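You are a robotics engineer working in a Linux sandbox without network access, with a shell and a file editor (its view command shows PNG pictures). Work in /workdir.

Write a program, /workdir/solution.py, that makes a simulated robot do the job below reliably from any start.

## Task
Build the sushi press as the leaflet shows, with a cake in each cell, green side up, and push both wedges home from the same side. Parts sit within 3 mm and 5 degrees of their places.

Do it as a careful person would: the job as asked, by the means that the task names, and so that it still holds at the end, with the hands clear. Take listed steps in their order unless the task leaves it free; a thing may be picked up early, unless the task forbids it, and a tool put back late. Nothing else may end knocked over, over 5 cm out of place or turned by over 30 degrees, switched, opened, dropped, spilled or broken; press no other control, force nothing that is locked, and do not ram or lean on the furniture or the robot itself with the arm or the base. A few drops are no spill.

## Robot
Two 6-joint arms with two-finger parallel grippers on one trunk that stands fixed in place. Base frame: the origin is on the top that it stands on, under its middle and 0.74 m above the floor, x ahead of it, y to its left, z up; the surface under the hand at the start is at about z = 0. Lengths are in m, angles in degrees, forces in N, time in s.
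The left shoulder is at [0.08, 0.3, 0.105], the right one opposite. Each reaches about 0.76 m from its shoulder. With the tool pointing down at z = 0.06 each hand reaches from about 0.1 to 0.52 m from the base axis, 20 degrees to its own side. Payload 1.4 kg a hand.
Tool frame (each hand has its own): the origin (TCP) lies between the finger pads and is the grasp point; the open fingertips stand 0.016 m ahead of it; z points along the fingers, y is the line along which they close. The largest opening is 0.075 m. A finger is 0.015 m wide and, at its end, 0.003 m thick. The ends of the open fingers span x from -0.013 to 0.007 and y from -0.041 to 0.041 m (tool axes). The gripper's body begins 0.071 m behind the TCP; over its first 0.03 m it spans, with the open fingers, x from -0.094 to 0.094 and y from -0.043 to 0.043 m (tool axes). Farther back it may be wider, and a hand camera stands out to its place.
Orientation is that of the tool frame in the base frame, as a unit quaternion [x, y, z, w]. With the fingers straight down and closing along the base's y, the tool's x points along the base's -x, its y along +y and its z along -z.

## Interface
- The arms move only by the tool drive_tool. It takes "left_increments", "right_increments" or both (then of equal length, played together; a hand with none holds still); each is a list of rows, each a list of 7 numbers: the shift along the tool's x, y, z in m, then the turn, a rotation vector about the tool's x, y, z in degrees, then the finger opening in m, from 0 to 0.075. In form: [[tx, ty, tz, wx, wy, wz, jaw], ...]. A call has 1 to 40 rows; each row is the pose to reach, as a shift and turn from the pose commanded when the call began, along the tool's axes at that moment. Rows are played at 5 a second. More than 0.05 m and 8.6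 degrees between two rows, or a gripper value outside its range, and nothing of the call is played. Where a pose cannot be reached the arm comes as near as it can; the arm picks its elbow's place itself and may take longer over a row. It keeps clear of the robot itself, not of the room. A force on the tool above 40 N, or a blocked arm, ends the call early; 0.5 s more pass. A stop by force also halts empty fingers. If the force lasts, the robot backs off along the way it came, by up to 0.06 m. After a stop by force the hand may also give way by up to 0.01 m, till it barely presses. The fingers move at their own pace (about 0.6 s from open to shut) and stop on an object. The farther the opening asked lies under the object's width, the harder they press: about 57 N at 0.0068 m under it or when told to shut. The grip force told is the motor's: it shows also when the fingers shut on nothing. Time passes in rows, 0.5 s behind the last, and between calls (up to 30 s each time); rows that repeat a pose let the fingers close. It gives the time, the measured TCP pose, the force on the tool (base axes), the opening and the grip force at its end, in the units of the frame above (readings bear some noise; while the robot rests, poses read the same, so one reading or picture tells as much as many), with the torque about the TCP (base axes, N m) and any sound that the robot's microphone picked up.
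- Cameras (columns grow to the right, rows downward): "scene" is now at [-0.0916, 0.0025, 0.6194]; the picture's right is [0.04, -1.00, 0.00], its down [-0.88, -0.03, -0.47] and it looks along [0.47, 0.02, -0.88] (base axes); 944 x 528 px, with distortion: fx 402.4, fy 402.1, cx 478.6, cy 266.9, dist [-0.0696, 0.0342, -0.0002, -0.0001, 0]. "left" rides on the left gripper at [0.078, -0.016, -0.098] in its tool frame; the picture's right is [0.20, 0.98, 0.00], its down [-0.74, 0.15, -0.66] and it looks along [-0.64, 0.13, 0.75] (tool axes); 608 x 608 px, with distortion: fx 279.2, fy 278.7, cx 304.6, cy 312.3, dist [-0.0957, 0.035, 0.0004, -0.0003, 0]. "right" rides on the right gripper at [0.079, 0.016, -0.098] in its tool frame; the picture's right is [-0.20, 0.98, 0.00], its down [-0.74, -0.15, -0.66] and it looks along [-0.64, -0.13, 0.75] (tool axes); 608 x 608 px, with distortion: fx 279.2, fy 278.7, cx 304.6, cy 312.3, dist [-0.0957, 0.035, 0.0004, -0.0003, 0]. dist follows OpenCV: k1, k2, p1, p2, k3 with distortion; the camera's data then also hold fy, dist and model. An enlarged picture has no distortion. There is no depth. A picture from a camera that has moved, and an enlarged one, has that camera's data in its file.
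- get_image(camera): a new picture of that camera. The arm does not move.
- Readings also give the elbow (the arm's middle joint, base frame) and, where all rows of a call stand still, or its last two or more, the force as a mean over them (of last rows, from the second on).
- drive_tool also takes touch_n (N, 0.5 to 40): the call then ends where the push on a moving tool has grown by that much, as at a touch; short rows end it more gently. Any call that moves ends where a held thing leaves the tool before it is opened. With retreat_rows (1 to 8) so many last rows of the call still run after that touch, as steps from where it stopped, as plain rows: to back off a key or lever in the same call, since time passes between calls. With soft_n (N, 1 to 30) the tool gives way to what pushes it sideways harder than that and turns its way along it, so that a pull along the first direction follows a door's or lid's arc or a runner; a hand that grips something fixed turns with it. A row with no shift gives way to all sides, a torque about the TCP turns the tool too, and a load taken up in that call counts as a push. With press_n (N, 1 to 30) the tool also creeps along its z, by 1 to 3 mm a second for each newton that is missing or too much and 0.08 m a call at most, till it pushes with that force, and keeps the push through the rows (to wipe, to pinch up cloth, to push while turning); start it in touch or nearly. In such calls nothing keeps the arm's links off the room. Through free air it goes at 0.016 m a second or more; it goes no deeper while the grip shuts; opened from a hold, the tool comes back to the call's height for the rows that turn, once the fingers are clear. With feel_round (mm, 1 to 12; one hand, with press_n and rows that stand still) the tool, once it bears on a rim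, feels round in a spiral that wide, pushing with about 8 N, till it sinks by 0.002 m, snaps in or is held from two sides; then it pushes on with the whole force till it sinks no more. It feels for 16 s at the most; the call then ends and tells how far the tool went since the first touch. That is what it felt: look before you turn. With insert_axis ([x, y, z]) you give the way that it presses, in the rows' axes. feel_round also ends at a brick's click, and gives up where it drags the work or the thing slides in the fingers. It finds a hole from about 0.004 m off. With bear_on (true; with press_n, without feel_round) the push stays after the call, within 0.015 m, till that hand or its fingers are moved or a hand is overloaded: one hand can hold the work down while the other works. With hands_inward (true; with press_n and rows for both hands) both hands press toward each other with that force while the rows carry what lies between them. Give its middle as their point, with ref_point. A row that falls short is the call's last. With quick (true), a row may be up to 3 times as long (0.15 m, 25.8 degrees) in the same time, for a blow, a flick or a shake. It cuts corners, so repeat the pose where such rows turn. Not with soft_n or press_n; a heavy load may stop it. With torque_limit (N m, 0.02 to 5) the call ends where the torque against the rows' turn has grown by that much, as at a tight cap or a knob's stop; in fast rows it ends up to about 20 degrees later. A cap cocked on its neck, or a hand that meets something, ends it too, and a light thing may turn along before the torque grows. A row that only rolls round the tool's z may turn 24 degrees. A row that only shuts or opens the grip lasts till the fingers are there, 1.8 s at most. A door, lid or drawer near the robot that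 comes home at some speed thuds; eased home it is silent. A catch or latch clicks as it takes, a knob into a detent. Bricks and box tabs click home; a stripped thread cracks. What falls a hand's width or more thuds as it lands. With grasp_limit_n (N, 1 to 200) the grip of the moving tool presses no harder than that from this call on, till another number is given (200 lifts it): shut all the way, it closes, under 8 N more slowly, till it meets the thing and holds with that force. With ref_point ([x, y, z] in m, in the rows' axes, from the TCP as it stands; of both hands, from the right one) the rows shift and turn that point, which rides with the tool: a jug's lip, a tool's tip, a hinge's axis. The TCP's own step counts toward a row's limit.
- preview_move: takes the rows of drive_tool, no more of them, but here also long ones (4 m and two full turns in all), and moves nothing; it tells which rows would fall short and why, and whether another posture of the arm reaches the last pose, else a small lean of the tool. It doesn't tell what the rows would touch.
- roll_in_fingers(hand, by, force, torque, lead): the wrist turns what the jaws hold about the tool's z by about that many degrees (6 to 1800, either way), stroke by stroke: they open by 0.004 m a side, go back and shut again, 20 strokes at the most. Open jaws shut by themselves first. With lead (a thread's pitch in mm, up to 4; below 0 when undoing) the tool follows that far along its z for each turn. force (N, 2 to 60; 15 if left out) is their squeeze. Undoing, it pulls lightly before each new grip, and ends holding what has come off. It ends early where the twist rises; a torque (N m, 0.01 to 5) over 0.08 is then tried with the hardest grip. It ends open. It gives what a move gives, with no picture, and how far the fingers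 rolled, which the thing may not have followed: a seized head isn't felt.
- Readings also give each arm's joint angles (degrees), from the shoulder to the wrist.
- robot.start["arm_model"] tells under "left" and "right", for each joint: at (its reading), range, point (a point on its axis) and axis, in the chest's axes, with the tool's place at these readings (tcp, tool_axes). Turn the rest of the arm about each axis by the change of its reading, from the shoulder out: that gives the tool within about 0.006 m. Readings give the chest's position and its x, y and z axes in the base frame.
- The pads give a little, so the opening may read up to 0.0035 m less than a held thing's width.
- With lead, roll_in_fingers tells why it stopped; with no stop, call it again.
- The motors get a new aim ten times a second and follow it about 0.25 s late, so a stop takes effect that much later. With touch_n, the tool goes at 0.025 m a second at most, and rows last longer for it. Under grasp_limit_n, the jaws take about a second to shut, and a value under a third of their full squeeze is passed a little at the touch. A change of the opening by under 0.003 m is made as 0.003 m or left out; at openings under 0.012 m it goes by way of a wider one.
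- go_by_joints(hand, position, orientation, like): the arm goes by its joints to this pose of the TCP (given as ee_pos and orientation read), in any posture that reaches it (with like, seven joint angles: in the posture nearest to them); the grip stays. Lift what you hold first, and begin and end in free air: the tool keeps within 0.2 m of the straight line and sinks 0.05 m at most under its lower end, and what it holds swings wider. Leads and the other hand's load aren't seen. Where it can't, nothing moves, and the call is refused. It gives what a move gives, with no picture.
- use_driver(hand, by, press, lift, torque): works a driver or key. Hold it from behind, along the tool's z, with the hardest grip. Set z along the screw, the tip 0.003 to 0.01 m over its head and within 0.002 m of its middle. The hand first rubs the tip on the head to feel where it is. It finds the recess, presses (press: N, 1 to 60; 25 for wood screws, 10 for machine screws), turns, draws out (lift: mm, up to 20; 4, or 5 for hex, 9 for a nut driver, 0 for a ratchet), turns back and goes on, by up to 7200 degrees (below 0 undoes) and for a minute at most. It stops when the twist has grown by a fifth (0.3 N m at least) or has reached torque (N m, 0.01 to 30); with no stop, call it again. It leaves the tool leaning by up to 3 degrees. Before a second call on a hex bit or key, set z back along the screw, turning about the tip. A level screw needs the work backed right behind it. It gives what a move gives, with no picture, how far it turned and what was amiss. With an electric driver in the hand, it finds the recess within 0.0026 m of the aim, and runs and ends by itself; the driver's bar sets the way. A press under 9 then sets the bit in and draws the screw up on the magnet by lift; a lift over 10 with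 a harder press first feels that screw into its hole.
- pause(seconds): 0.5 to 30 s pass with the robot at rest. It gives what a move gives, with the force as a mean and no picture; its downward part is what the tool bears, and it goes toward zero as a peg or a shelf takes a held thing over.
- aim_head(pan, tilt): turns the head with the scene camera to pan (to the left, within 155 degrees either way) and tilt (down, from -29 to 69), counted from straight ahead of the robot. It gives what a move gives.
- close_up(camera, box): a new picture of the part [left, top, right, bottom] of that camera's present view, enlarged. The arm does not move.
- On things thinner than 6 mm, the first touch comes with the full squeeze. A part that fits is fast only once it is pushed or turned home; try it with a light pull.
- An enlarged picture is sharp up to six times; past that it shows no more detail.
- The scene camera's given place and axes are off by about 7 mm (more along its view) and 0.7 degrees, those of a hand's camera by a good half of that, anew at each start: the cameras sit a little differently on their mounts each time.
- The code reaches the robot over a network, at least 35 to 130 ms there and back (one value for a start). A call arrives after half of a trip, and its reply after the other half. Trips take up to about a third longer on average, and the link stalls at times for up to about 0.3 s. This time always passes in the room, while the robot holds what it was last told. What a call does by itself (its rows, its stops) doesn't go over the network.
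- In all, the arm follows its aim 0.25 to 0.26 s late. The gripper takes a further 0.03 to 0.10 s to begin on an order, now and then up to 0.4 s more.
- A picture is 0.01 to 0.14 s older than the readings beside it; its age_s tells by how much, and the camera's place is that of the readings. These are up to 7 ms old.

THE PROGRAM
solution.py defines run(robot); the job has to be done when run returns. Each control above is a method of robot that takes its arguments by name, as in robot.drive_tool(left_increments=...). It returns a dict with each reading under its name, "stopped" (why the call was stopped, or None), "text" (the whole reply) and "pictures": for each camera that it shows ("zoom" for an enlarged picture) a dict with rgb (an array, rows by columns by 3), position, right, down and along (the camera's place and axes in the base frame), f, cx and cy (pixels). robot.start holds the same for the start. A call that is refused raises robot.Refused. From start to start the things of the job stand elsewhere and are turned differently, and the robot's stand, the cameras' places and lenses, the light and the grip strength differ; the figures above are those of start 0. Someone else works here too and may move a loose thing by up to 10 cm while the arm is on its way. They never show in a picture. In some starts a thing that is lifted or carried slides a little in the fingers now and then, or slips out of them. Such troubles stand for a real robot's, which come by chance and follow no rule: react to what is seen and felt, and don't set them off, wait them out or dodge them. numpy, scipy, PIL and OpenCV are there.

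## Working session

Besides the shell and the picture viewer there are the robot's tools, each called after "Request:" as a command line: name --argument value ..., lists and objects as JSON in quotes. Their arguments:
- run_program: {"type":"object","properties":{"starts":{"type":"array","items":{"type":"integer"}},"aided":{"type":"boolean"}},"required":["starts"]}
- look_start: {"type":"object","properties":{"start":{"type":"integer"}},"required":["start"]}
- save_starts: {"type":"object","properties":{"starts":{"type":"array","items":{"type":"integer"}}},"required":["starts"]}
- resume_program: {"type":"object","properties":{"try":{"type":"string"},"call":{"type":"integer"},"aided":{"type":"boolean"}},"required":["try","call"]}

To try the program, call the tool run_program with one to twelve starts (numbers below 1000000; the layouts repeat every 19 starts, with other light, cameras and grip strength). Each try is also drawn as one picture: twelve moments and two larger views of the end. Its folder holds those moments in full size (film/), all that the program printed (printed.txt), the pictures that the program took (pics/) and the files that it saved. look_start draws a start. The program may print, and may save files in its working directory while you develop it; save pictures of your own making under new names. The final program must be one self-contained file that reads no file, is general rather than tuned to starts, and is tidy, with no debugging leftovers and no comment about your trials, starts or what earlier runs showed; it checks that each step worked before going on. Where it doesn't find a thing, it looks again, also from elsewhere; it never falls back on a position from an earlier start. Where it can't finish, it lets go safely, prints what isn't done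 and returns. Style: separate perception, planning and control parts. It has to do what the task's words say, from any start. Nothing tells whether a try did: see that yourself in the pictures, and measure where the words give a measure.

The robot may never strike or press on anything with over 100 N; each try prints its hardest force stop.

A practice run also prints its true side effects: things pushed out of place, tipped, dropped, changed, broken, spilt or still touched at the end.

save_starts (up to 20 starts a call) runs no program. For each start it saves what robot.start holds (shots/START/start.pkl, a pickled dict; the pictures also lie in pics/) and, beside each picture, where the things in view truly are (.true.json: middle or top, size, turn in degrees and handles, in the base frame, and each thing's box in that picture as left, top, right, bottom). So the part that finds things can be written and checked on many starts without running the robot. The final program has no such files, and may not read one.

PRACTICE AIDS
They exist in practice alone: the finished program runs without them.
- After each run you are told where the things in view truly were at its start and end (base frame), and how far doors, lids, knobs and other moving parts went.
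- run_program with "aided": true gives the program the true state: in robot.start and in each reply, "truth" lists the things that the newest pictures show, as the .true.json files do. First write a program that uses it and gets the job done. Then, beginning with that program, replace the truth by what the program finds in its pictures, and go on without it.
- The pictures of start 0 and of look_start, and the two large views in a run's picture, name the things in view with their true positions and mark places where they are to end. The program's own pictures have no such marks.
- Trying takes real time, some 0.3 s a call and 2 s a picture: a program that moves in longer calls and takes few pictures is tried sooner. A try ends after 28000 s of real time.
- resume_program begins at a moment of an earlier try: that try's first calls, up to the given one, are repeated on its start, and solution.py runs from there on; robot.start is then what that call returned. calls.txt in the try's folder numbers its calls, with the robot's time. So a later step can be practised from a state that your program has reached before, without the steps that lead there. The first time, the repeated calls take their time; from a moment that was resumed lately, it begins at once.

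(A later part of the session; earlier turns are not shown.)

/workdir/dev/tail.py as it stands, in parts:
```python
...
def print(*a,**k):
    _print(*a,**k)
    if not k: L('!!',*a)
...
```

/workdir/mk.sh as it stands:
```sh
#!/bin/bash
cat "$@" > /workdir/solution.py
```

```bash
cd /workdir && cat src/50_space.py src/52_grips.py
```

```text
# ======================================================================================
# Planning: clearance and paths
# ======================================================================================
SIGHT = 30 * MM
CARRY_HEIGHT = 60 * MM


class Cloud:
    """Points that ride on a moving frame, the room that they need, and a ball round them."""

    def __init__(self, points, room=0.0):
        self.points, self.room = np.asarray(points, np.float32), room
        self.centre = (self.points.min(0) + self.points.max(0)) / 2
        self.radius = float(np.linalg.norm(self.points - self.centre, axis=1).max())


FINGER_CLOUDS = {sign: [Cloud(skin(shape.solids[:1], 4 * MM)), Cloud(skin(shape.solids[1:], 8 * MM), 1.5 * MM)]
                 for sign, shape in FINGERS.items()}
PALM_CLOUD, CAMERA_CLOUD = Cloud(skin(PALM.solids, 12 * MM), 3 * MM), Cloud(skin(CAMERA_BODY.solids, 8 * MM), 4 * MM)
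LINK_CLOUDS = {k: Cloud(skin(shape.solids, 25 * MM), 6 * MM) for k, shape in LINKS.items() if k >= 2}


class Space:
    """Obstacles as convex solids. Gaps are measured to their faces' planes, so they err on the safe side."""

    def __init__(self, nodes):
        most = max(node.shape.planes.shape[1] for node in nodes)
        stack = []
        for node in nodes:
            planes = node.shape.planes @ inverse(node.T)
            stack.append(np.concatenate([planes] + [planes[:, :1]] * (most - planes.shape[1]), 1))
        self.planes = np.concatenate(stack).transpose(1, 0, 2).astype(np.float32)

    def gap(self, clouds):
        """The least gap to clouds given as (pose, cloud), up to SIGHT."""
        centres = np.array([T[:3, :3] @ cloud.centre + T[:3, 3] for T, cloud in clouds], np.float32)
        rough = (self.planes[..., :3] @ centres.T + self.planes[..., 3:]).max(0)
        least = SIGHT
        for (T, cloud), gaps in zip(clouds, rough.T):
            near = np.nonzero(gaps < cloud.radius + cloud.room + least)[0]
            if len(near):
                planes = self.planes[:, near] @ T.astype(np.float32)
                least = min(least, float((planes[..., :3] @ cloud.points.T + planes[..., 3:]).max(0).min()) - cloud.room)
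        return least


def hand_frames(T, jaw, mount):
    """Poses of the two fingers, the palm and the camera."""
    return T @ shift(y=jaw / 2), T @ shift(y=-jaw / 2), T, T @ mount


def hand_nodes(T, jaw, mount):
    return [Node(*pair) for pair in zip(hand_frames(T, jaw, mount), (FINGERS[1], FINGERS[-1], PALM, CAMERA_BODY))]


def hand_clouds(T, jaw, mount):
    plus, minus, palm, camera = hand_frames(T, jaw, mount)
    return ([(plus, c) for c in FINGER_CLOUDS[1]] + [(minus, c) for c in FINGER_CLOUDS[-1]]
            + [(palm, PALM_CLOUD), (camera, CAMERA_CLOUD)])


def lowest(clouds):
    return min(float((cloud.points @ T[2, :3]).min() + T[2, 3]) for T, cloud in clouds)


OWN_LINKS = {k: Space([Node(np.eye(4), LINKS[k])]) for k in (0, 1)}
OWN_LINKS[2] = Space([Node(np.eye(4), Shape([block((-40, 190), both(45), (0, 95))]))])


class Mover:
    """One arm, with its jaws at some opening and perhaps a load, among obstacles."""

    def __init__(self, calibration, space, jaw, load=None):
        self.calibration, self.space, self.jaw, self.load = calibration, space, jaw, load
        self.mount = calibration.mount()

    def clouds(self, T):
        carried = [(T @ self.load[0], self.load[1])] if self.load else []
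        return hand_clouds(T, self.jaw, self.mount) + carried

    def measure(self, q):
        """The least gap to the obstacles, to the arm itself, and the height of the hand's lowest point."""
        links = self.calibration.links(q)
        clouds = self.clouds(links[-1])
        gap = self.space.gap(clouds + [(links[k], cloud) for k, cloud in LINK_CLOUDS.items()])
        own = SIGHT
        for k, space in OWN_LINKS.items():
            back = inverse(links[k])
            own = min(own, space.gap([(back @ T, cloud) for T, cloud in clouds]))
        return gap, own, lowest(clouds)

    def gap(self, q):
        if joint_margin(q) < 0.5 * DEG:
            return -1.0
        gap, own, _ = self.measure(q)
        return min(gap, own + 1 * MM)

    def is_free(self, q, margin):
        if joint_margin(q) < 1.5 * DEG:
            return False
        gap, own, height = self.measure(q)
        return gap >= margin and own >= 4 * MM and height >= CARRY_HEIGHT

    def straight(self, A, B, step=8 * MM):
        """Joint angles along the tool's straight way; None where that leaves the arm's range."""
        qs = self.calibration.rough_joints(np.array([A] + line(A, B, step, 3 * DEG)))
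        if joint_margin(qs).min() < 0.5 * DEG or np.abs(np.diff(qs, axis=0)).max() > 15 * DEG:
            return None
        return qs

    def way_out(self, q, margin):
        """A short straight way from a tight spot into free air, as joint angles; None if there is none."""
        if self.is_free(q, margin):
            return [q]
        T = self.calibration.links(q)[-1]
        home = unit((ARM_FOOT[self.calibration.side] - T[:3, 3]) * (1, 1, 0))
        tight = min(self.gap(q) - 0.7 * MM, 4 * MM)
        options = [(up + 0.8 * abs(back) + 0.9 * abs(front) + 0.0012 * lean, up, back, front, lean)
                   for up in (0, 0.015, 0.03, 0.05, 0.075, 0.1) for back in (0, 0.03, 0.07, 0.12, -0.04)
                   for front in (0, 0.04, 0.09) for lean in (0, 12, 25)]
        for _, up, back, front, lean in sorted(options)[1:]:
            end = pose(T[:3, 3] + up * Z + back * home - front * X, rotation(np.cross(Z, home) * lean * DEG) @ T[:3, :3])
            if self.is_free(self.calibration.rough_joints(end), margin):
                qs = self.straight(T, end)
                if qs is not None and all(self.gap(step) >= tight for step in qs[1:]):
                    return [q] + list(qs[1:])
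        return None

    def sweeps_free(self, a, b, margin):
        count = math.ceil(travel(a, b) / (1.6 * margin))
        order = sorted(range(1, count), key=lambda i: -(i & -i))
        return all(self.is_free(a + (b - a) * i / count, margin) for i in order)

    def connect(self, a, b, margin, tries=400):
        """A path between two free postures: straight in the joints, else by two random trees; shortened."""
        if self.sweeps_free(a, b, margin):
            return [a, b]
        rng = np.random.default_rng(1)
        trees = [[(a, None)], [(b, None)]]
        for attempt in range(tries):
            grown, other = trees[attempt % 2], trees[1 - attempt % 2]
            width = min(1.0, 0.3 + attempt / 60) * np.array([25, 30, 30, 35, 30, 40]) * DEG
            goal = np.clip(a + (b - a) * rng.random() + rng.normal(size=6) * width - np.array([0, 12, 0, 10, 0, 0]) * DEG,
                           JOINT_LOW + 3 * DEG, JOINT_HIGH - 3 * DEG)
            near = min(grown, key=lambda node: travel(node[0], goal))
            goal = near[0] + (goal - near[0]) * min(1.0, 0.25 / travel(near[0], goal))
            if not (self.is_free(goal, margin) and self.sweeps_free(near[0], goal, margin)):
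                continue
            grown.append((goal, near))
            for mate in sorted(other, key=lambda node: travel(node[0], goal))[:2]:
                if self.sweeps_free(goal, mate[0], margin):
                    path = branch(grown[-1])[::-1] + branch(mate)
                    return self.shorten(path if attempt % 2 == 0 else path[::-1], margin, rng)
        return None

    def shorten(self, path, margin, rng):
        for _ in range(25):
            i, j = sorted(rng.choice(len(path) - 1, 2, replace=False))
            a, b = (path[k] + (path[k + 1] - path[k]) * rng.random() for k in (i, j))
            if self.sweeps_free(a, b, margin):
                path = path[:i + 1] + [a, b] + path[j + 1:]
        return path

    def path(self, a, b, margins):
        """Joint angles from one posture to another, out of and into tight spots; None if no way is found."""
        for margin in margins:
            leave, enter = self.way_out(a, margin), self.way_out(b, margin)
            middle = leave and enter and self.connect(leave[-1], enter[-1], margin)
            if middle:
                return leave[:-1] + middle + enter[-2::-1]
        return None

    def viewpoints(self, target, reaches, hiders, count):
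        """Free postures in which the hand's camera sees a point, above the fingers in its picture."""
        rng = np.random.default_rng(2)
        angles = rng.uniform((-180, 125, -180), (180, 178, 180), (3000, 3))
        cameras = np.tile(np.eye(4), (len(angles), 1, 1))
        cameras[:, :3, :3] = Rotation.from_euler('ZYZ', angles, degrees=True).as_matrix()
        cameras[:, :3, 3] = target - cameras[:, :3, 2] * rng.uniform(*reaches, (len(angles), 1))
        qs = self.calibration.rough_joints(cameras @ turn(X, -20 * DEG) @ inverse(self.mount))
        fit = joint_margin(qs) > 6 * DEG
        return list(itertools.islice((q for q, T in zip(qs[fit], cameras[fit])
                                      if in_sight(T[:3, 3], target[None], hiders, 0.0)[0] and self.is_free(q, 26 * MM)), count))


def travel(a, b):
    """About how far the hand's farthest point goes between two postures."""
    return float(np.linalg.norm((b - a) * (0.5, 0.45, 0.4, 0.27, 0.2, 0.16))) + 1e-9


def branch(node):
    return [node[0]] + (branch(node[1]) if node[1] else [])


# ======================================================================================
# Planning: ways to hold each kind of part
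# ======================================================================================
WIDEST = 75 * MM
PAD = pose((1.5 * MM, 0, 8 * MM))
OFF_PAD = inverse(PAD)
PAD_SPACING = 2.0
PAD_POINTS = MM * np.array([(x, 0, z) for z in np.arange(-9, 16, PAD_SPACING)
                            for x in np.arange(6, -18 + 0.875 * max(z, 0), -PAD_SPACING)])


def cross_wall_pinches(thickness):
    return [(1, thickness, 0, [(x, 0, 30) for x in (0, -8, 8, -16, 16, -46, 46)] + [(x, 0, 7) for x in (0, -14, 14)]),
            (2, 38, 0.5, [(x, 0, 19) for x in (0, -17, 17, -44, 44)]),
            (0, 54.8, 2, [(0, 0, 6)])]


# Pairs of opposite faces: their axis, their distance, a price for using them, and points midway between them (mm).
PINCHES = {'long wall': [(1, 10, 0, [(x, 0, z) for x in (0, -56, 56) for z in (36, 8)]),
                         (2, 44, 1, [(x, 0, 22) for x in (0, -56, 56)]),
                         (0, 48.8, 1, [(x, 0, 38) for x in (0, -56, 56)]),
                         (0, 11.4, 1, [(x, 0, 38) for x in (-97.3, 97.3)])],
           'end wall': cross_wall_pinches(10),
           'divider': cross_wall_pinches(6),
           'cake': [(1, 50, 0, [(x, 0, z) for x in (0, -13, 13) for z in (23, 8)]),
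                    (0, 45, 0, [(0, y, z) for y in (0, -15, 15) for z in (23, 8)]),
                    (2, 29.8, 1, [(0, 0, 14.9), (0, -15, 14.9), (0, 15, 14.9), (-18, 0, 14.9), (18, 0, 14.9)])],
           'lid': [(1, 15.8, 0, [(x, 0, 35) for x in (0, -25, 25, -50, 50)]),
                   (1, 29.6, 0.5, [(x, 0, 25) for x in (0, -40, 40, -72, 72)]),
                   (1, 54.4, 1, [(x, 0, 9) for x in (0, -56, 56)]),
                   (2, 38, 1, [(x, 0, 19) for x in (0, -50, 50)]),
                   (0, 48.8, 1, [(0, y, 8) for y in (-20, 20)])],
           'bar': [(1, 30, 0, [(x, 0, 8) for x in (0, -20, 20, -40, 40, -65, 65, -90, 90)]),
                   (2, 14, 1, [(x, y, 7) for x in (0, -50, 50) for y in (-8, 8)])],
           'wedge': [(0, 13.8, 0, [(0, y, z) for y in (-19, -24) for z in (11, 15)]),
                     (2, 19.9, 0, [(0, -19, 9.95)]),
                     (0, 8, 1, [(0, 4, 7), (0, 18, 6)]),
                     (1, 60, 1, [(0, 0, 5)])]}


class Grip:
    """The tool's pose in a part's frame, and the part's width between the pads."""

    def __init__(self, kind, T, width):
        self.kind, self.T, self.width, self.gaps = kind, T, width, {}

    def own_gap(self, jaw, mount):
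        """The gap between the opened hand and the part itself."""
        if jaw not in self.gaps:
            self.gaps[jaw] = PART_SPACES[self.kind].gap(hand_clouds(self.T, jaw, mount))
        return self.gaps[jaw]


class Pinch(Grip):
    """A planned grip on a pair of faces, with a price for how poorly it holds.

    The hand may come askew (lean and twist, about its x and z); the part then turns as the pads close, into `square`.
    """

    def __init__(self, kind, faces, square, askew=(0.0, 0.0)):
        axis, width, price = faces[:3]
        super().__init__(kind, square @ PAD @ turn(X, askew[0]) @ turn(Z, askew[1]) @ OFF_PAD if any(askew) else square, width * MM)
        self.faces, self.square, self.askew = faces, square, np.array(askew)
        self.attitude = tuple(np.round(square[:3, 1:3].ravel(), 2))
        shape, points = SHAPES[kind], apply(self.T, PAD_POINTS)
        closing = self.T[:3, 1] / self.T[axis, 1]
        points = points + np.outer(square[axis, 3] - points[:, axis], closing)
        inset = (width / 2 - 1.2) * MM * closing
        held = points[(shape.material_at(points + inset) >= 0) & (shape.material_at(points - inset) >= 0)]
        area, self.cost = len(held) * PAD_SPACING ** 2, math.inf
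        if area >= 24 and np.abs(askew).max() < 38 * DEG:
            lever = np.linalg.norm(held.mean(0) - shape.face_points.mean(0))
            self.cost = (price + max(110 / area, 0.5) + (lever / (45 * MM)) ** 2
                         + (askew[0] / (20 * DEG)) ** 2 + (askew[1] * shape.radius / (15 * MM)) ** 2)

    def varied(self, rng, scale):
        x, z, spin, lean, twist = rng.normal(size=5) * scale * (5 * MM, 2 * MM, 7 * DEG, 10 * DEG, 12 * DEG)
        return Pinch(self.kind, self.faces, self.square @ PAD @ shift(x, 0, z) @ turn(Y, spin) @ OFF_PAD, self.askew + (lean, twist))


@functools.cache
def grips_of(kind):
    """The square grips of a kind of part in which the pads cover enough of it, and their poses as one array."""
    grips = []
    for faces in PINCHES[kind]:
        y, u, v = np.roll(np.eye(3), -faces[0], 0)
        for anchor, angle, depth in itertools.product(faces[3], np.arange(0, 360, 15) * DEG, (-8, -5, -2, 1, 4)):
            z = math.cos(angle) * u + math.sin(angle) * v
            grips += [Pinch(kind, faces, frame((np.array(anchor) + depth * z) * MM, z, closing) @ OFF_PAD) for closing in (y, -y)]
    grips = [grip for grip in grips if grip.cost < math.inf]
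    return grips, np.array([grip.T for grip in grips])


PART_SPACES = {kind: Space([Node(np.eye(4), SHAPES[kind])]) for kind in PINCHES}
PART_CLOUDS = {kind: Cloud(skin(SHAPES[kind].solids, 6 * MM)) for kind in PINCHES}
```

```bash
cd /workdir && cat src/54_routes.py
```

```text
# ======================================================================================
# Planning: the route of a part into its slot
# ======================================================================================
PARKED = {side: np.array([115 * s, 5, 5, 75, 0, 0]) * DEG for side, s in zip(SIDES, (1, -1))}
TIGHTEST, STEEPEST, FIRST_LIFT, RELAY_PRICE = 0.8 * MM, 62 * DEG, 15 * MM, 4.0
TAKING_CLEARANCES = (1.3, 2.5, 4, 6, 9, 13)
HAND_CORNERS = np.vstack([FINGERS[1].corners, FINGERS[-1].corners, PALM.corners, [(0.1, 0, -0.1)]])


def arm_nodes(calibration, q, jaw):
    links = calibration.links(q)
    return [Node(links[k], shape) for k, shape in LINKS.items()] + hand_nodes(links[-1], jaw, calibration.mount())


def tightness(gap):
    return 3 * max(0.0, 1 - gap / (6 * MM)) ** 2 if gap >= TIGHTEST else math.inf


def hand_bottom(T):
    return (T[..., 2, :3] @ HAND_CORNERS.T).min(-1) + T[..., 2, 3]


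def strain(calibration, poses, *shifts):
    """A price for tool poses, and the same shifted, by their lean and how near they bring the joints to their ends."""
    lean = np.arccos(np.clip(-poses[:, 2, 2], -1, 1))
    price, upright = np.full(len(poses), np.inf), lean < STEEPEST
    margin = np.min([joint_margin(calibration.rough_joints(pose(offset) @ poses[upright]))
                     for offset in (np.zeros(3),) + shifts], axis=0)
    price[upright] = np.where(margin > 2.5 * DEG, np.maximum(10 * DEG - margin, 0) / (4 * DEG), np.inf)
    return price + (lean / (50 * DEG)) ** 2


def finite_order(prices):
    order = np.argsort(prices, kind='stable')
    return order[np.isfinite(prices[order])]


class Visit:
    """A stop of a hand at a part: the part's pose, the jaws' opening, and the shift that takes the open hand clear."""

    def __init__(self, side, grip, part, jaw, away, cost):
        self.side, self.grip, self.part, self.jaw, self.away, self.cost = side, grip, part, jaw, away, cost
        self.T, self.drop = part @ grip.T, None


class Router:
    """Chooses the arm and the grip that bring one part into a slot, if need be by way of a rest on the table."""

    def __init__(self, world, calibrations, body, slot):
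        self.world, self.calibrations, self.body, self.slot = world, calibrations, body, slot
        self.grips, self.grip_poses = grips_of(body.kind)
        self.grip_costs = np.array([grip.cost for grip in self.grips])
        self.spaces = {side: Space(world.obstacles(without=body) + arm_nodes(calibrations[other], PARKED[other], WIDEST))
                       for side, other in (SIDES, SIDES[::-1])}
        self.way = world.base.T[:3, :3] @ slot.way
        self.seat_strains = {side: np.min([strain(calibrations[side], T @ self.grip_poses, (slot.clear - slot.drops[0]) * self.way)
                                           for T in slot.poses(world.base, slot.drops[0])], axis=0) for side in SIDES}
        self.seats, self.onwards = {}, {}

    def visit(self, side, grip, part, clearances, care=0.4):
        """The best way for the open hand to and from a part; None if there is none. Care weighs the gap to the part."""
        calibration, T, options = self.calibrations[side], part @ grip.T, []
        q = calibration.rough_joints(T)
        for clearance in clearances:
            jaw = min(grip.width + 2 * clearance * MM, WIDEST)
            own = grip.own_gap(jaw, calibration.mount())
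            if own < TIGHTEST:
                continue
            mover = Mover(calibration, self.spaces[side], jaw)
            gap = mover.gap(q)
            if gap < TIGHTEST:
                break
            options.append((care * tightness(own) + tightness(gap) - 0.01 * clearance, care * tightness(own), gap, mover))
            if own > 8 * MM:
                break
        if not options:
            return None
        _, price, gap, mover = min(options, key=lambda option: option[0])
        height = max(apply(part, self.body.shape.corners)[:, 2].max() - hand_bottom(T) + 12 * MM, 25 * MM)
        best = None
        for away in (height * Z, min(height / -T[2, 2], 70 * MM) * -T[:3, 2]):
            least = min([gap] + [mover.gap(calibration.rough_joints(moved(T, share * away))) for share in (1, 0.6, 0.3)])
            if price + tightness(least) < (best.cost - 0.2 if best else math.inf):
                best = Visit(side, grip, part, mover.jaw, away, price + tightness(least))
            if least > gap - 0.5 * MM:
                break
        return best

    def take(self, side, grip, part):
        return self.visit(side, grip, part, TAKING_CLEARANCES, 1.0)

    def seat(self, side, grip):
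        """The best way to let the part go in its slot, priced with the arm's strain; None if there is none."""
        if (side, grip) not in self.seats:
            calibration, slot, best = self.calibrations[side], self.slot, None
            shut = Mover(calibration, self.spaces[side], grip.width)
            for drop in slot.drops:
                for part in slot.poses(self.world.base, drop):
                    T, out = part @ grip.T, (slot.clear - drop) * self.way
                    price = strain(calibration, T[None], out)[0] + (drop - slot.drops[0]) / (5 * MM)
                    visit = price < (best.cost if best else math.inf) and self.visit(side, grip, part, (1.8, 3, 5))
                    if visit:
                        coming = min(shut.gap(calibration.rough_joints(moved(T, share * out))) for share in (1, 0.5))
                        visit.cost, visit.drop = visit.cost + price + tightness(coming + 1 * MM), drop
                        best = visit if visit.cost < (best.cost if best else math.inf) else best
            self.seats[side, grip] = best
        return self.seats[side, grip]

    def take_strains(self, side, part):
        poses = part @ self.grip_poses
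        above = hand_bottom(poses) > apply(part, self.body.shape.corners)[:, 2].min()
        return np.where(above, strain(self.calibrations[side], poses, FIRST_LIFT * Z) + self.grip_costs, np.inf)

    def direct(self, part, patience=60):
        """The price and the first visit of the best route with no rest between."""
        rough = np.array([self.take_strains(side, part) for side in SIDES])
        total = rough + [self.seat_strains[side] for side in SIDES]
        best, chosen = math.inf, None
        for k, i in zip(*np.unravel_index(finite_order(total.ravel()), total.shape)):
            if total[k, i] > best - 0.5 or patience < 0:
                break
            patience -= 1 if chosen else 0.1
            take = self.take(SIDES[k], self.grips[i], part)
            seat = take and total[k, i] + take.cost < best and self.seat(SIDES[k], self.grips[i])
            if seat and rough[k, i] + take.cost + seat.cost < best:
                best, chosen = rough[k, i] + take.cost + seat.cost, take
        return best, chosen

    def _room(self, points):
        """How far points are from everything on the table."""
        cell, corner = 5 * MM, self.world.zone()[:, 0]
        free = np.zeros(np.ceil(np.ptp(self.world.zone(), axis=1) / cell).astype(int), np.uint8)
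        free[1:-1, 1:-1] = 1
        feet = [Node(pose(foot), LINKS[0]) for foot in ARM_FOOT.values()]
        for node in self.world.obstacles(without=self.body)[1:] + feet:
            for solid in node.shape.solids:
                outline = np.round((apply(node.T, solid.corners)[:, :2] - corner) / cell).astype(np.int32)
                cv2.fillConvexPoly(free, cv2.convexHull(np.ascontiguousarray(outline[:, ::-1])), 0)
        cells = np.clip(np.round((points[..., :2] - corner) / cell).astype(int), 0, np.array(free.shape) - 1)
        return cv2.distanceTransform(free, cv2.DIST_L2, 3)[cells[..., 0], cells[..., 1]] * cell

    def relays(self):
        """Poses in which the part could rest on the bare table, their prices, and a guess at the price from there on."""
        shape, (low, high) = self.body.shape, self.world.zone()[1]
        spots = [(x, y, 0) for x in np.arange(0.09, 0.5, 0.035) for y in np.arange(low + 0.12, high - 0.1, 0.05)]
        places = np.array([pose(spot) @ turn(Z, yaw) for spot in spots for yaw in np.arange(0, 360, 30) * DEG])
        poses, prices, onwards = [], [], []
        for rest, turns in RESTS[self.body.kind]:
            T = lying(self.body.kind, rest)
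            size = np.ptp(apply(T, shape.corners), axis=0)
            outline = apply(T, shape.face_points[:60]) @ np.swapaxes(places[:, :3, :3], 1, 2) + places[:, None, :3, 3]
            room = self._room(outline).min(1)
            here, room = places[room > 18 * MM] @ T, room[room > 18 * MM]
            onward = self._onward_guess(T, here)
            remote = np.linalg.norm(here[:, :2, 3] - (0.19, self.world.home[1] / 2), axis=1)
            stranded = 16 + 10 * turns + 15 * remote
            for flip in symmetries(self.body.kind):
                poses.append(here @ flip)
                prices.append(RELAY_PRICE + 0.25 * size[2] / size[:2].min() + 2 * np.maximum(1 - room / (45 * MM), 0) + 3 * remote)
                onwards.append(np.minimum(onward, stranded))
        poses, prices = np.concatenate(poses), np.concatenate(prices)
        for T in self.body.rested:
            alike = np.abs((poses[:, :3, :3] * T[:3, :3]).sum(1)).min(1) > math.cos(40 * DEG)
            prices = prices + 8 * (alike & (np.linalg.norm(poses[:, :3, 3] - T[:3, 3], axis=1) < 0.08))
        return poses, prices, np.concatenate(onwards)

    def _onward_guess(self, rest, parts):
        """For parts that all lie as `rest` does: the price of the direct route, were nothing in the way of taking them."""
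        held, guess = rest @ self.grip_poses, np.full(len(parts), np.inf)
        usable = (hand_bottom(held) > 1.5 * MM) & (-held[:, 2, 2] > math.cos(STEEPEST))
        for side in SIDES:
            served = set()
            for i in finite_order(np.where(usable, self.grip_costs + self.seat_strains[side], np.inf))[:150]:
                grip = self.grips[i]
                if grip.attitude not in served and self.seat(side, grip):
                    served.add(grip.attitude)
                    price = grip.cost + self.seat(side, grip).cost
                    guess = np.minimum(guess, price + strain(self.calibrations[side], parts @ grip.T, 30 * MM * Z))
        return guess

    def relay_guesses(self, side, grip):
        poses, prices, onwards = self.relays
        usable = np.nonzero(poses[:, 2, :3] @ grip.T[:3, 2] < -math.cos(STEEPEST))[0]
        tools, guesses = poses[usable] @ grip.T, np.full(len(poses), np.inf)
        guesses[usable] = np.where(hand_bottom(tools) > TIGHTEST, strain(self.calibrations[side], tools, 30 * MM * Z), np.inf)
        return guesses + prices + onwards

    def relay(self, side, grip, patience=8):
        """The price from here on and the visit that sets the held part down best."""
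        poses, _, onwards = self.relays
        guesses, best, chosen = self.relay_guesses(side, grip), math.inf, None
        for j in finite_order(guesses):
            if guesses[j] > best - 1.5 or patience < 0:
                break
            patience -= 1 if chosen else 0.2
            put = self.visit(side, grip, poses[j], (1.8, 3, 5, 8))
            if put:
                if j not in self.onwards:
                    self.onwards[j] = min(self.direct(poses[j], 10)[0], onwards[j] + 5)
                price = guesses[j] - onwards[j] + put.cost + self.onwards[j]
                if price < best:
                    best, chosen = price, put
        return best, chosen

    def by_relay(self):
        """The price and the first visit of the best route that has a rest between."""
        options, best, chosen = [], math.inf, None
        for side in SIDES:
            rough, served = self.take_strains(side, self.body.T), {}
            for i in finite_order(rough)[:400]:
                grip = self.grips[i]
                known = served.get(grip.attitude, (math.inf,))[0]
                take = rough[i] < known - 0.5 and self.take(side, grip, self.body.T)
                if take and rough[i] + take.cost < known:
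                    served[grip.attitude] = rough[i] + take.cost, take
            options += [(price + self.relay_guesses(side, take.grip).min(initial=math.inf), price, take)
                        for price, take in served.values()]
        for guess, price, take in sorted(options, key=lambda option: option[0])[:5]:
            if guess < best - 1.5:
                total = price + self.relay(take.side, take.grip)[0]
                best, chosen = (total, take) if total < best else (best, chosen)
        return best, chosen

    def improvise(self):
        """For a part that no listed grip takes well: varies the grips, skewing them too, till one has room."""
        rng, part, ranked = np.random.default_rng(0), self.body.T, []
        upright = [grip for grip in self.grips if (part @ grip.T)[2, 2] < -0.45]
        for scale, count in ((1.7, 1500), (1, 250), (0.7, 200), (0.5, 200), (0.3, 150), (0.2, 150)):
            parents = [(side, grip) for _, side, grip in ranked[:12]] or list(itertools.product(SIDES, upright))
            for i in rng.integers(len(parents), size=count):
                side, grip = parents[i][0], parents[i][1].varied(rng, scale)
                ranked.append((self._shortfall(side, grip), side, grip))
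            ranked.sort(key=lambda entry: entry[0])
        takes = [(price, self.take(side, grip, part)) for price, side, grip in ranked[:30] if price < math.inf]
        return min(((price + take.cost, take) for price, take in takes if take), key=lambda t: t[0], default=(0, None))[1]

    def _shortfall(self, side, grip):
        """The price of taking the part with a grip, which goes on rising where the hand would collide."""
        calibration, T = self.calibrations[side], self.body.T @ grip.T
        price = grip.cost + strain(calibration, T[None], 2 * FIRST_LIFT * Z)[0]
        for clearance in TAKING_CLEARANCES if price < math.inf else ():
            jaw = min(grip.width + 2 * clearance * MM, WIDEST)
            if grip.own_gap(jaw, calibration.mount()) > 2 * MM:
                gap = Mover(calibration, self.spaces[side], jaw).gap(calibration.rough_joints(T))
                return price + 2 * tightness(max(gap, TIGHTEST)) + max(TIGHTEST - gap, 0) / (0.4 * MM)
        return math.inf

    def guess(self):
        """A quick guess at the price of the route."""
        return min([3 * RELAY_PRICE] + [(self.take_strains(side, self.body.T) + self.seat_strains[side]).min() for side in SIDES])

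    def next_visit(self, side, grip):
        """Where the held part goes: into the slot or, if that is too hard with this grip, onto the table."""
        seat = self.seat(side, grip)
        if seat and seat.cost < 2.5 * RELAY_PRICE:
            return seat
        price, put = self.relay(side, grip)
        return seat if seat and seat.cost < price else put


def choose_part(world, calibrations, slot):
    """The router of the loose part that is best for the slot, and the visit that takes it; None if none can be taken."""
    bodies = [body for body in world.loose() if body.kind == slot.kind]
    slots = [slot] + [s for s in world.slots if s.kind == slot.kind and s is not slot and not s.body]
    routers = [[Router(world, calibrations, body, s) for s in slots] for body in bodies]
    guesses = [[router.guess() for router in row] for row in routers]
    order = sorted(itertools.permutations(range(len(bodies))), key=lambda p: sum(guesses[i][k] for k, i in enumerate(p)))
    for router in dict.fromkeys(routers[p[0]][0] for p in order if p):
        price, visit = router.direct(router.body.T)
        if price > 2.5 * RELAY_PRICE:
            price, visit = min((price, visit), router.by_relay(), key=lambda route: route[0])
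        if visit is None or visit.cost > 3.5:
            rival = router.improvise()
            visit = rival if rival and (visit is None or rival.cost < visit.cost - 1) else visit
        if visit:
            return router, visit
    return None
```

```bash
cd /workdir && ./mk.sh src/*.py dev/tail.py && python3 -c "import solution"
```

```text
(no output)
```

Request:
run_program --starts '[1]' --aided true

```text
start 1: the program ran to its end; ended at 532 s after 265 calls; force stops 0; side effects: sushi side0 is still touched; picture: runs/010_start1/film.png
truly, at the start (base frame, m): sushi press base middle [0.325, 0.01, 0.07], turned -90.0 degrees; long mould wall middle [0.22, 0.307, 0.03], turned -92.0 degrees; thick end wall middle [0.415, 0.505, 0.019], turned -35.0 degrees; thin divider middle [0.38, 0.331, 0.027], turned -2.0 degrees; long mould wall middle [0.278, 0.305, 0.03], turned -92.0 degrees; thick end wall middle [0.479, 0.363, 0.024], turned 174.0 degrees; thin divider middle [0.377, 0.271, 0.027], turned -2.0 degrees; knotweed sushi cake middle [0.215, 0.049, 0.015], turned 142.0 degrees; knotweed sushi cake middle [0.088, -0.145, 0.015], turned -53.0 degrees; knotweed sushi cake middle [0.239, -0.373, 0.023], turned -69.0 degrees; pressing lid middle [0.317, -0.224, 0.027], turned 51.0 degrees; cross bar middle [0.206, -0.491, 0.007], turned -162.0 degrees; wedge middle [0.463, -0.3, 0.018], turned -38.0 degrees; wedge middle [0.431, -0.103, 0.01], turned 165.0 degrees; sushi mould board middle [0.32, 0.303, 0.008], turned -92.0 degrees; sushi cake board middle [0.315, -0.292, 0.004], turned -90.0 degrees
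truly, at the end (base frame, m): sushi press base middle [0.325, 0.01, 0.07], turned -90.0 degrees; long mould wall middle [-0.093, 0.603, 0.121], turned 118.0 degrees; thick end wall middle [0.415, 0.505, 0.019], turned -35.0 degrees; thin divider middle [0.38, 0.331, 0.027], turned -2.0 degrees; long mould wall middle [0.278, 0.305, 0.03], turned -92.0 degrees; thick end wall middle [0.479, 0.363, 0.024], turned 174.0 degrees; thin divider middle [0.377, 0.271, 0.027], turned -2.0 degrees; knotweed sushi cake middle [0.215, 0.049, 0.015], turned 142.0 degrees; knotweed sushi cake middle [0.088, -0.145, 0.015], turned -53.0 degrees; knotweed sushi cake middle [0.239, -0.373, 0.023], turned -69.0 degrees; pressing lid middle [0.317, -0.224, 0.027], turned 51.0 degrees; cross bar middle [0.206, -0.491, 0.007], turned -162.0 degrees; wedge middle [0.463, -0.3, 0.018], turned -38.0 degrees; wedge middle [0.431, -0.103, 0.01], turned 165.0 degrees; blue tea bowl middle [-0.023, -0.72, 0.023], turned -90.0 degrees; blue tea bowl middle [0.073, -0.688, 0.023], turned -90.0 degrees
far long wall: the press is not where it was.
far long wall: the press is not where it was.
far long wall: the press is not where it was.
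far long wall: the press is not where it was.
far long wall: the press is not where it was.
far long wall: the press is not where it was.
far long wall: the press is not where it was.
far long wall: the press is not where it was.
far long wall: the press is not where it was.
far long wall: the press is not where it was.
far long wall: the press is not where it was.
far long wall: the press is not where it was.
far long wall: the press is not where it was.
far long wall: the press is not where it was.
far long wall: the press is not where it was.
far long wall: the press is not where it was.
far long wall: the press is not where it was.
Not in place: far long wall, near long wall, left end wall, right end wall, left divider, right divider, middle cake, left cake, right cake, lid, bar, left wedge, right wedge.
```

```bash
cd /workdir && head -80 runs/010_start1/dev.txt | cut -c1-220; ls runs/010_start1/ov | head -40
```

```text
  43   17 #10   survey: missing {'cake board': 1, 'cake': 1} cam [-1.  -1.3 -3.2 -0.4  0.3 -0.3]
  43   17 #10       base        q0.67 [323.   10.2  70. ] tilt 0 err [-2.   0.2  0. ] yaw -90/-90 tilt 0/0
  43   17 #10       mould board q0.59 [317.1 304.2   4. ] tilt 0 
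  43   17 #10       leaflet     q0.00 [566.2  -6.7 134.9] tilt 1 
  43   17 #10       long wall   q0.75 [217.1 308.4  30.2] tilt 0 err [-2.9  1.4  0.2] yaw 88/-92 tilt 0/0
  43   17 #10       long wall   q0.74 [275.2 306.1  30.1] tilt 0 err [-2.8  1.1  0.1] yaw 88/-92 tilt 0/0
  43   17 #10       cake        q0.68 [ 242.5 -380.    14.5] tilt 1 err [ 3.5 -7.  -8.5] yaw 111/-69 tilt 1/0
  43   17 #10       lid         q0.61 [ 319.9 -227.7   19.7] tilt 0 err [ 2.9 -3.7 -7.3] yaw 52/51 tilt 0/0
  43   17 #10       cake        q0.57 [212.6  50.1  14.3] tilt 1 err [-2.4  1.1 -0.7] yaw 142/142 tilt 1/0
  43   17 #10       bar         q0.53 [ 184.8 -499.9    6.8] tilt 0 err [-21.2  -8.9  -0.2] yaw 18/-162 tilt 0/0
  43   17 #10       end wall    q0.85 [411.2 506.6  18.8] tilt 0 err [-3.8  1.6 -0.2] yaw 145/-35 tilt 0/0
  43   17 #10       end wall    q0.75 [481.9 368.9  17.8] tilt 6 err [ 2.9  5.9 -6.2] yaw 174/174 tilt 6/6
  43   17 #10       divider     q0.72 [374.3 272.1  26.3] tilt 0 err [-2.7  1.1 -0.7] yaw 178/-2 tilt 0/0
  43   17 #10       divider     q0.70 [376.8 332.5  26.4] tilt 0 err [-3.2  1.5 -0.6] yaw 178/-2 tilt 0/0
  43   17 #10       wedge       q0.64 [ 428.8 -102.2    9.9] tilt 3 err [-2.2  0.8 -0.1] yaw 165/165 tilt 3/0
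  43   17 #10       wedge       q0.63 [ 469.4 -303.3    9.8] tilt 2 err [ 6.4 -3.3 -8.2] yaw -37/-38 tilt 2/0
  55   60 #14     press right True 0.69/729 cam moved [ 3.   4.6  9.1 -0.9 -2.2  2. ] mount [-0.5 -0.1  0.3] sd [2.9 2.9 2.9]
  61   73 #17     press right True 0.62/751 cam moved [ 0.3  7.5  0.3 -0.5 -1.1 -0.1] mount [-0.8  2.   0.8] sd [1.8 2.  2.7]
  67   84 #20     press right True 0.58/701 cam moved [-1.6  3.   3.   0.6  0.1  0.1] mount [-1.3  3.8  1.5] sd [1.3 1.5 1.6]
  73   96 #23     press right True 0.61/797 cam moved [0.1 3.2 0.4 0.2 0.4 0.1] mount [-1.5  4.7  2. ] sd [1.  1.4 1.5]
  78  103 #25     press right True 0.63/690 cam moved [-0.2  0.3  0.8  0.4 -0.4  0.1] mount [-1.7  4.5  2.2] sd [1.  1.2 1.3]
  82  112 #28     sweep missing {'cake': 1}
  91  133 #34     press left True 0.68/658 cam moved [ 3.2 -3.3  5.1 -1.3 -0.3 -2.2] mount [ 0.9 -1.   0.7] sd [2.9 2.9 2.9]
  98  150 #39     press left True 0.73/745 cam moved [-4.1 12.9  3.6  1.   1.8 -0.1] mount [0.1 1.4 1.1] sd [1.6 2.  2.8]
 103  158 #42     press left True 0.59/815 cam moved [ 2.   3.4  0.5  0.6 -0.5  0.3] mount [-0.7  0.5  1.5] sd [1.2 1.4 1.8]
 109  166 #44     press left False 0.51/708 cam moved [0. 0. 0. 0. 0. 0.] mount [-0.7  0.5  1.5] sd [1.2 1.4 1.8]
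 114  174 #48     press left True 0.64/711 cam moved [-1.4  1.3  0.1  0.3 -0.   0.1] mount [-1.1  0.9  1.9] sd [1.  1.  1.6]
 118  180 #50     press left True 0.63/699 cam moved [0.  0.9 0.7 0.4 0.1 0.1] mount [-1.3  1.1  2.4] sd [0.9 0.9 1. ]
 122  188 #53     sweep missing {'cake': 1}
 126  200 #59     sweep missing {'cake': 1}
 130  208 #63     sweep missing {'cake': 1}
 132  214 #66     sweep missing {'cake': 1}
 140  234 #72     sweep missing {'cake': 1}
 148  254 #81     sweep missing {'cake': 1}
 153  267 #85     sweep missing {'cake': 1}
 158  281 #89     sweep missing {'cake': 1}
 163  294 #93     sweep missing {'cake': 1}
 169  299 #99     check True 0.63/3259 [0.1 0.9 0.  0.  0.  0. ]
 174  299 #99   survey: missing {'cake': 1} cam [-1.  -1.3 -3.2 -0.4  0.3 -0.3]
 174  299 #99       base        q0.67 [323.9  10.1  70. ] tilt 0 err [-1.1  0.1  0. ] yaw -90/-90 tilt 0/0
 174  299 #99       mould board q0.59 [317.1 304.2   4. ] tilt 0 
 174  299 #99       leaflet     q0.00 [566.2  -6.7 134.9] tilt 1 
 174  299 #99       long wall   q0.75 [217.1 308.4  30.2] tilt 0 err [-2.9  1.4  0.2] yaw 88/-92 tilt 0/0
 174  299 #99       long wall   q0.74 [275.2 306.1  30.1] tilt 0 err [-2.8  1.1  0.1] yaw 88/-92 tilt 0/0
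 174  299 #99       cake        q0.68 [ 242.5 -380.    14.5] tilt 1 err [ 3.5 -7.  -8.5] yaw 111/-69 tilt 1/0
 174  299 #99       lid         q0.61 [ 319.9 -227.7   19.7] tilt 0 err [ 2.9 -3.7 -7.3] yaw 52/51 tilt 0/0
 174  299 #99       cake        q0.57 [212.6  50.1  14.3] tilt 1 err [-2.4  1.1 -0.7] yaw 142/142 tilt 1/0
 174  299 #99       bar         q0.53 [ 184.8 -499.9    6.8] tilt 0 err [-21.2  -8.9  -0.2] yaw 18/-162 tilt 0/0
 174  299 #99       end wall    q0.85 [411.2 506.6  18.8] tilt 0 err [-3.8  1.6 -0.2] yaw 145/-35 tilt 0/0
 174  299 #99       end wall    q0.75 [481.9 368.9  17.8] tilt 6 err [ 2.9  5.9 -6.2] yaw 174/174 tilt 6/6
 174  299 #99       divider     q0.72 [374.3 272.1  26.3] tilt 0 err [-2.7  1.1 -0.7] yaw 178/-2 tilt 0/0
 174  299 #99       divider     q0.70 [376.8 332.5  26.4] tilt 0 err [-3.2  1.5 -0.6] yaw 178/-2 tilt 0/0
 174  299 #99       wedge       q0.64 [ 428.8 -102.2    9.9] tilt 3 err [-2.2  0.8 -0.1] yaw 165/165 tilt 3/0
 174  299 #99       wedge       q0.63 [ 469.4 -303.3    9.8] tilt 2 err [ 6.4 -3.3 -8.2] yaw -37/-38 tilt 2/0
 174  299 #99       cake board  q0.49 [313.1 322.2  12.1] tilt 2 
 177  311 #102     sweep missing {'cake': 1}
 180  318 #106     sweep missing {'cake': 1}
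 184  327 #112     sweep missing {'cake': 1}
 186  333 #115     sweep missing {'cake': 1}
 194  354 #122     sweep missing {'cake': 1}
 201  375 #130     sweep missing {'cake': 1}
 204  385 #134     sweep missing {'cake': 1}
 208  395 #138     sweep missing {'cake': 1}
 213  408 #142     sweep missing {'cake': 1}
 217  419 #146     sweep missing {'cake': 1}
 221  423 #148 PICK far long wall left w10 tilt 0  jaw 28 g1.8 c0.0 drop None at [219.1 362.8  48.3] 
 225  437 #152     loose long wall True 0.68/287 moved [ 0.6 -0.4  0.2  0.  -0.4 -0.1] cam [ 0.2  0.5  0.6 -0.1  0.1  0. ] err [-2.4  1.7  0.5] yaw 88/-92 tilt 1/0
 226  439 #154       drive left 5 [-0.6  0.8 28.1] {'touch_n': 4.0} F [-0.1  1.1  0.1] w 28.4   
 226  441 #154     feel_to left 2.6 [-1.3 -2.2  0.7] 0.2 deg
 226  441 #155       drive left 2 [2.2 1.2 4.7] {'touch_n': 4.0} F [ 0.8 -1.6  0.5] w 28.4   
 226  442 #155     feel_to left 1.8 [-0.2  1.8 -0.4] 0.3 deg
 227  444 #157     shut {'grasp_limit_n': 40.0} w 9.2 N 38.1
 229  446 #159     held True 0.75/152 moved [-0.8 -0.6  0.5 -0.2  0.5 -0.5] w 9.2 err [-2.   2.1 -1.2] yaw 88/-92 tilt 1/1
 241  461 #168     check True 0.63/3259 [ 0. -0.  0.  0.  0.  0.]
 244  461 #168   survey: missing {'cake': 1} cam [-1.  -1.3 -3.2 -0.4  0.3 -0.3]
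 244  461 #168       base        q0.67 [323.9  10.1  70. ] tilt 0 err [-1.1  0.1  0. ] yaw -90/-90 tilt 0/0
 244  461 #168       mould board q0.59 [317.1 304.2   4. ] tilt 0 
 244  461 #168       leaflet     q0.00 [566.2  -6.7 134.9] tilt 1 
 244  461 #168       long wall   q0.75 [-99.8 603.8 127.9] tilt 6 err [-5.8  0.8  6.9] yaw -62/118 tilt 6/5
 244  461 #168       long wall   q0.74 [275.2 306.1  30.1] tilt 0 err [-2.8  1.1  0.1] yaw 88/-92 tilt 0/0
010_001_survey.jpg
010_002_survey.jpg
010_003_survey.jpg
010_004_survey.jpg
010_005_survey.jpg
014_006_press.jpg
017_007_press.jpg
020_008_press.jpg
023_009_press.jpg
025_010_press.jpg
028_011_sweep.jpg
034_012_press.jpg
039_013_press.jpg
042_014_press.jpg
044_015_press.jpg
048_016_press.jpg
050_017_press.jpg
053_018_sweep.jpg
059_019_sweep.jpg
063_020_sweep.jpg
066_021_sweep.jpg
072_022_sweep.jpg
081_023_sweep.jpg
085_024_sweep.jpg
089_025_sweep.jpg
093_026_sweep.jpg
099_027_survey.jpg
099_028_survey.jpg
099_029_survey.jpg
099_030_survey.jpg
099_031_survey.jpg
102_032_sweep.jpg
106_033_sweep.jpg
112_034_sweep.jpg
115_035_sweep.jpg
122_036_sweep.jpg
130_037_sweep.jpg
134_038_sweep.jpg
138_039_sweep.jpg
142_040_sweep.jpg
```

```bash
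cd /workdir && cat dev/tile.py; python3 dev/tile.py 2 0.8 1 runs/010_start1/ov/010_00[1-5]*.jpg; grep -n "check" runs/010_start1/dev.txt | head -8; cat shots/1/pics/*scene*.true.json | python3 -c "
import json,sys
for t in json.load(sys.stdin): print(t)" | cut -c1-200
```

```text
import sys,cv2,numpy as np
def tile(ims,cols,scale=1.0,gamma=1.0):
    h=max(i.shape[0] for i in ims);w=max(i.shape[1] for i in ims)
    ims=[cv2.copyMakeBorder(i,0,h-i.shape[0],0,w-i.shape[1],0) for i in ims]
    while len(ims)%cols: ims.append(ims[0]*0)
    m=np.vstack([np.hstack(ims[i:i+cols]) for i in range(0,len(ims),cols)])
    if gamma!=1: m=(255*(m/255.)**gamma).astype(np.uint8)
    return cv2.resize(m,None,fx=scale,fy=scale,interpolation=cv2.INTER_AREA) if scale!=1 else m
if __name__=='__main__':
    cols,scale,gamma=int(sys.argv[1]),float(sys.argv[2]),float(sys.argv[3])
    cv2.imwrite('/workdir/dev/a.png',tile([cv2.imread(f) for f in sys.argv[4:]],cols,scale,gamma))
38: 169  299 #99     check True 0.63/3259 [0.1 0.9 0.  0.  0.  0. ]
74: 241  461 #168     check True 0.63/3259 [ 0. -0.  0.  0.  0.  0.]
92: 246  461 #169     check False 0.46/834 [0. 0. 0. 0. 0. 0.]
94: 252  461 #174     check True 0.63/3259 [-0.  0.  0.  0.  0. -0.]
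112: 257  461 #175     check False 0.47/834 [0. 0. 0. 0. 0. 0.]
114: 262  461 #180     check True 0.63/3259 [-0.  0.  0.  0.  0. -0.]
132: 268  461 #181     check False 0.46/834 [0. 0. 0. 0. 0. 0.]
134: 272  461 #186     check True 0.63/3259 [-0.  0.  0.  0.  0.  0.]
time_s
things
```

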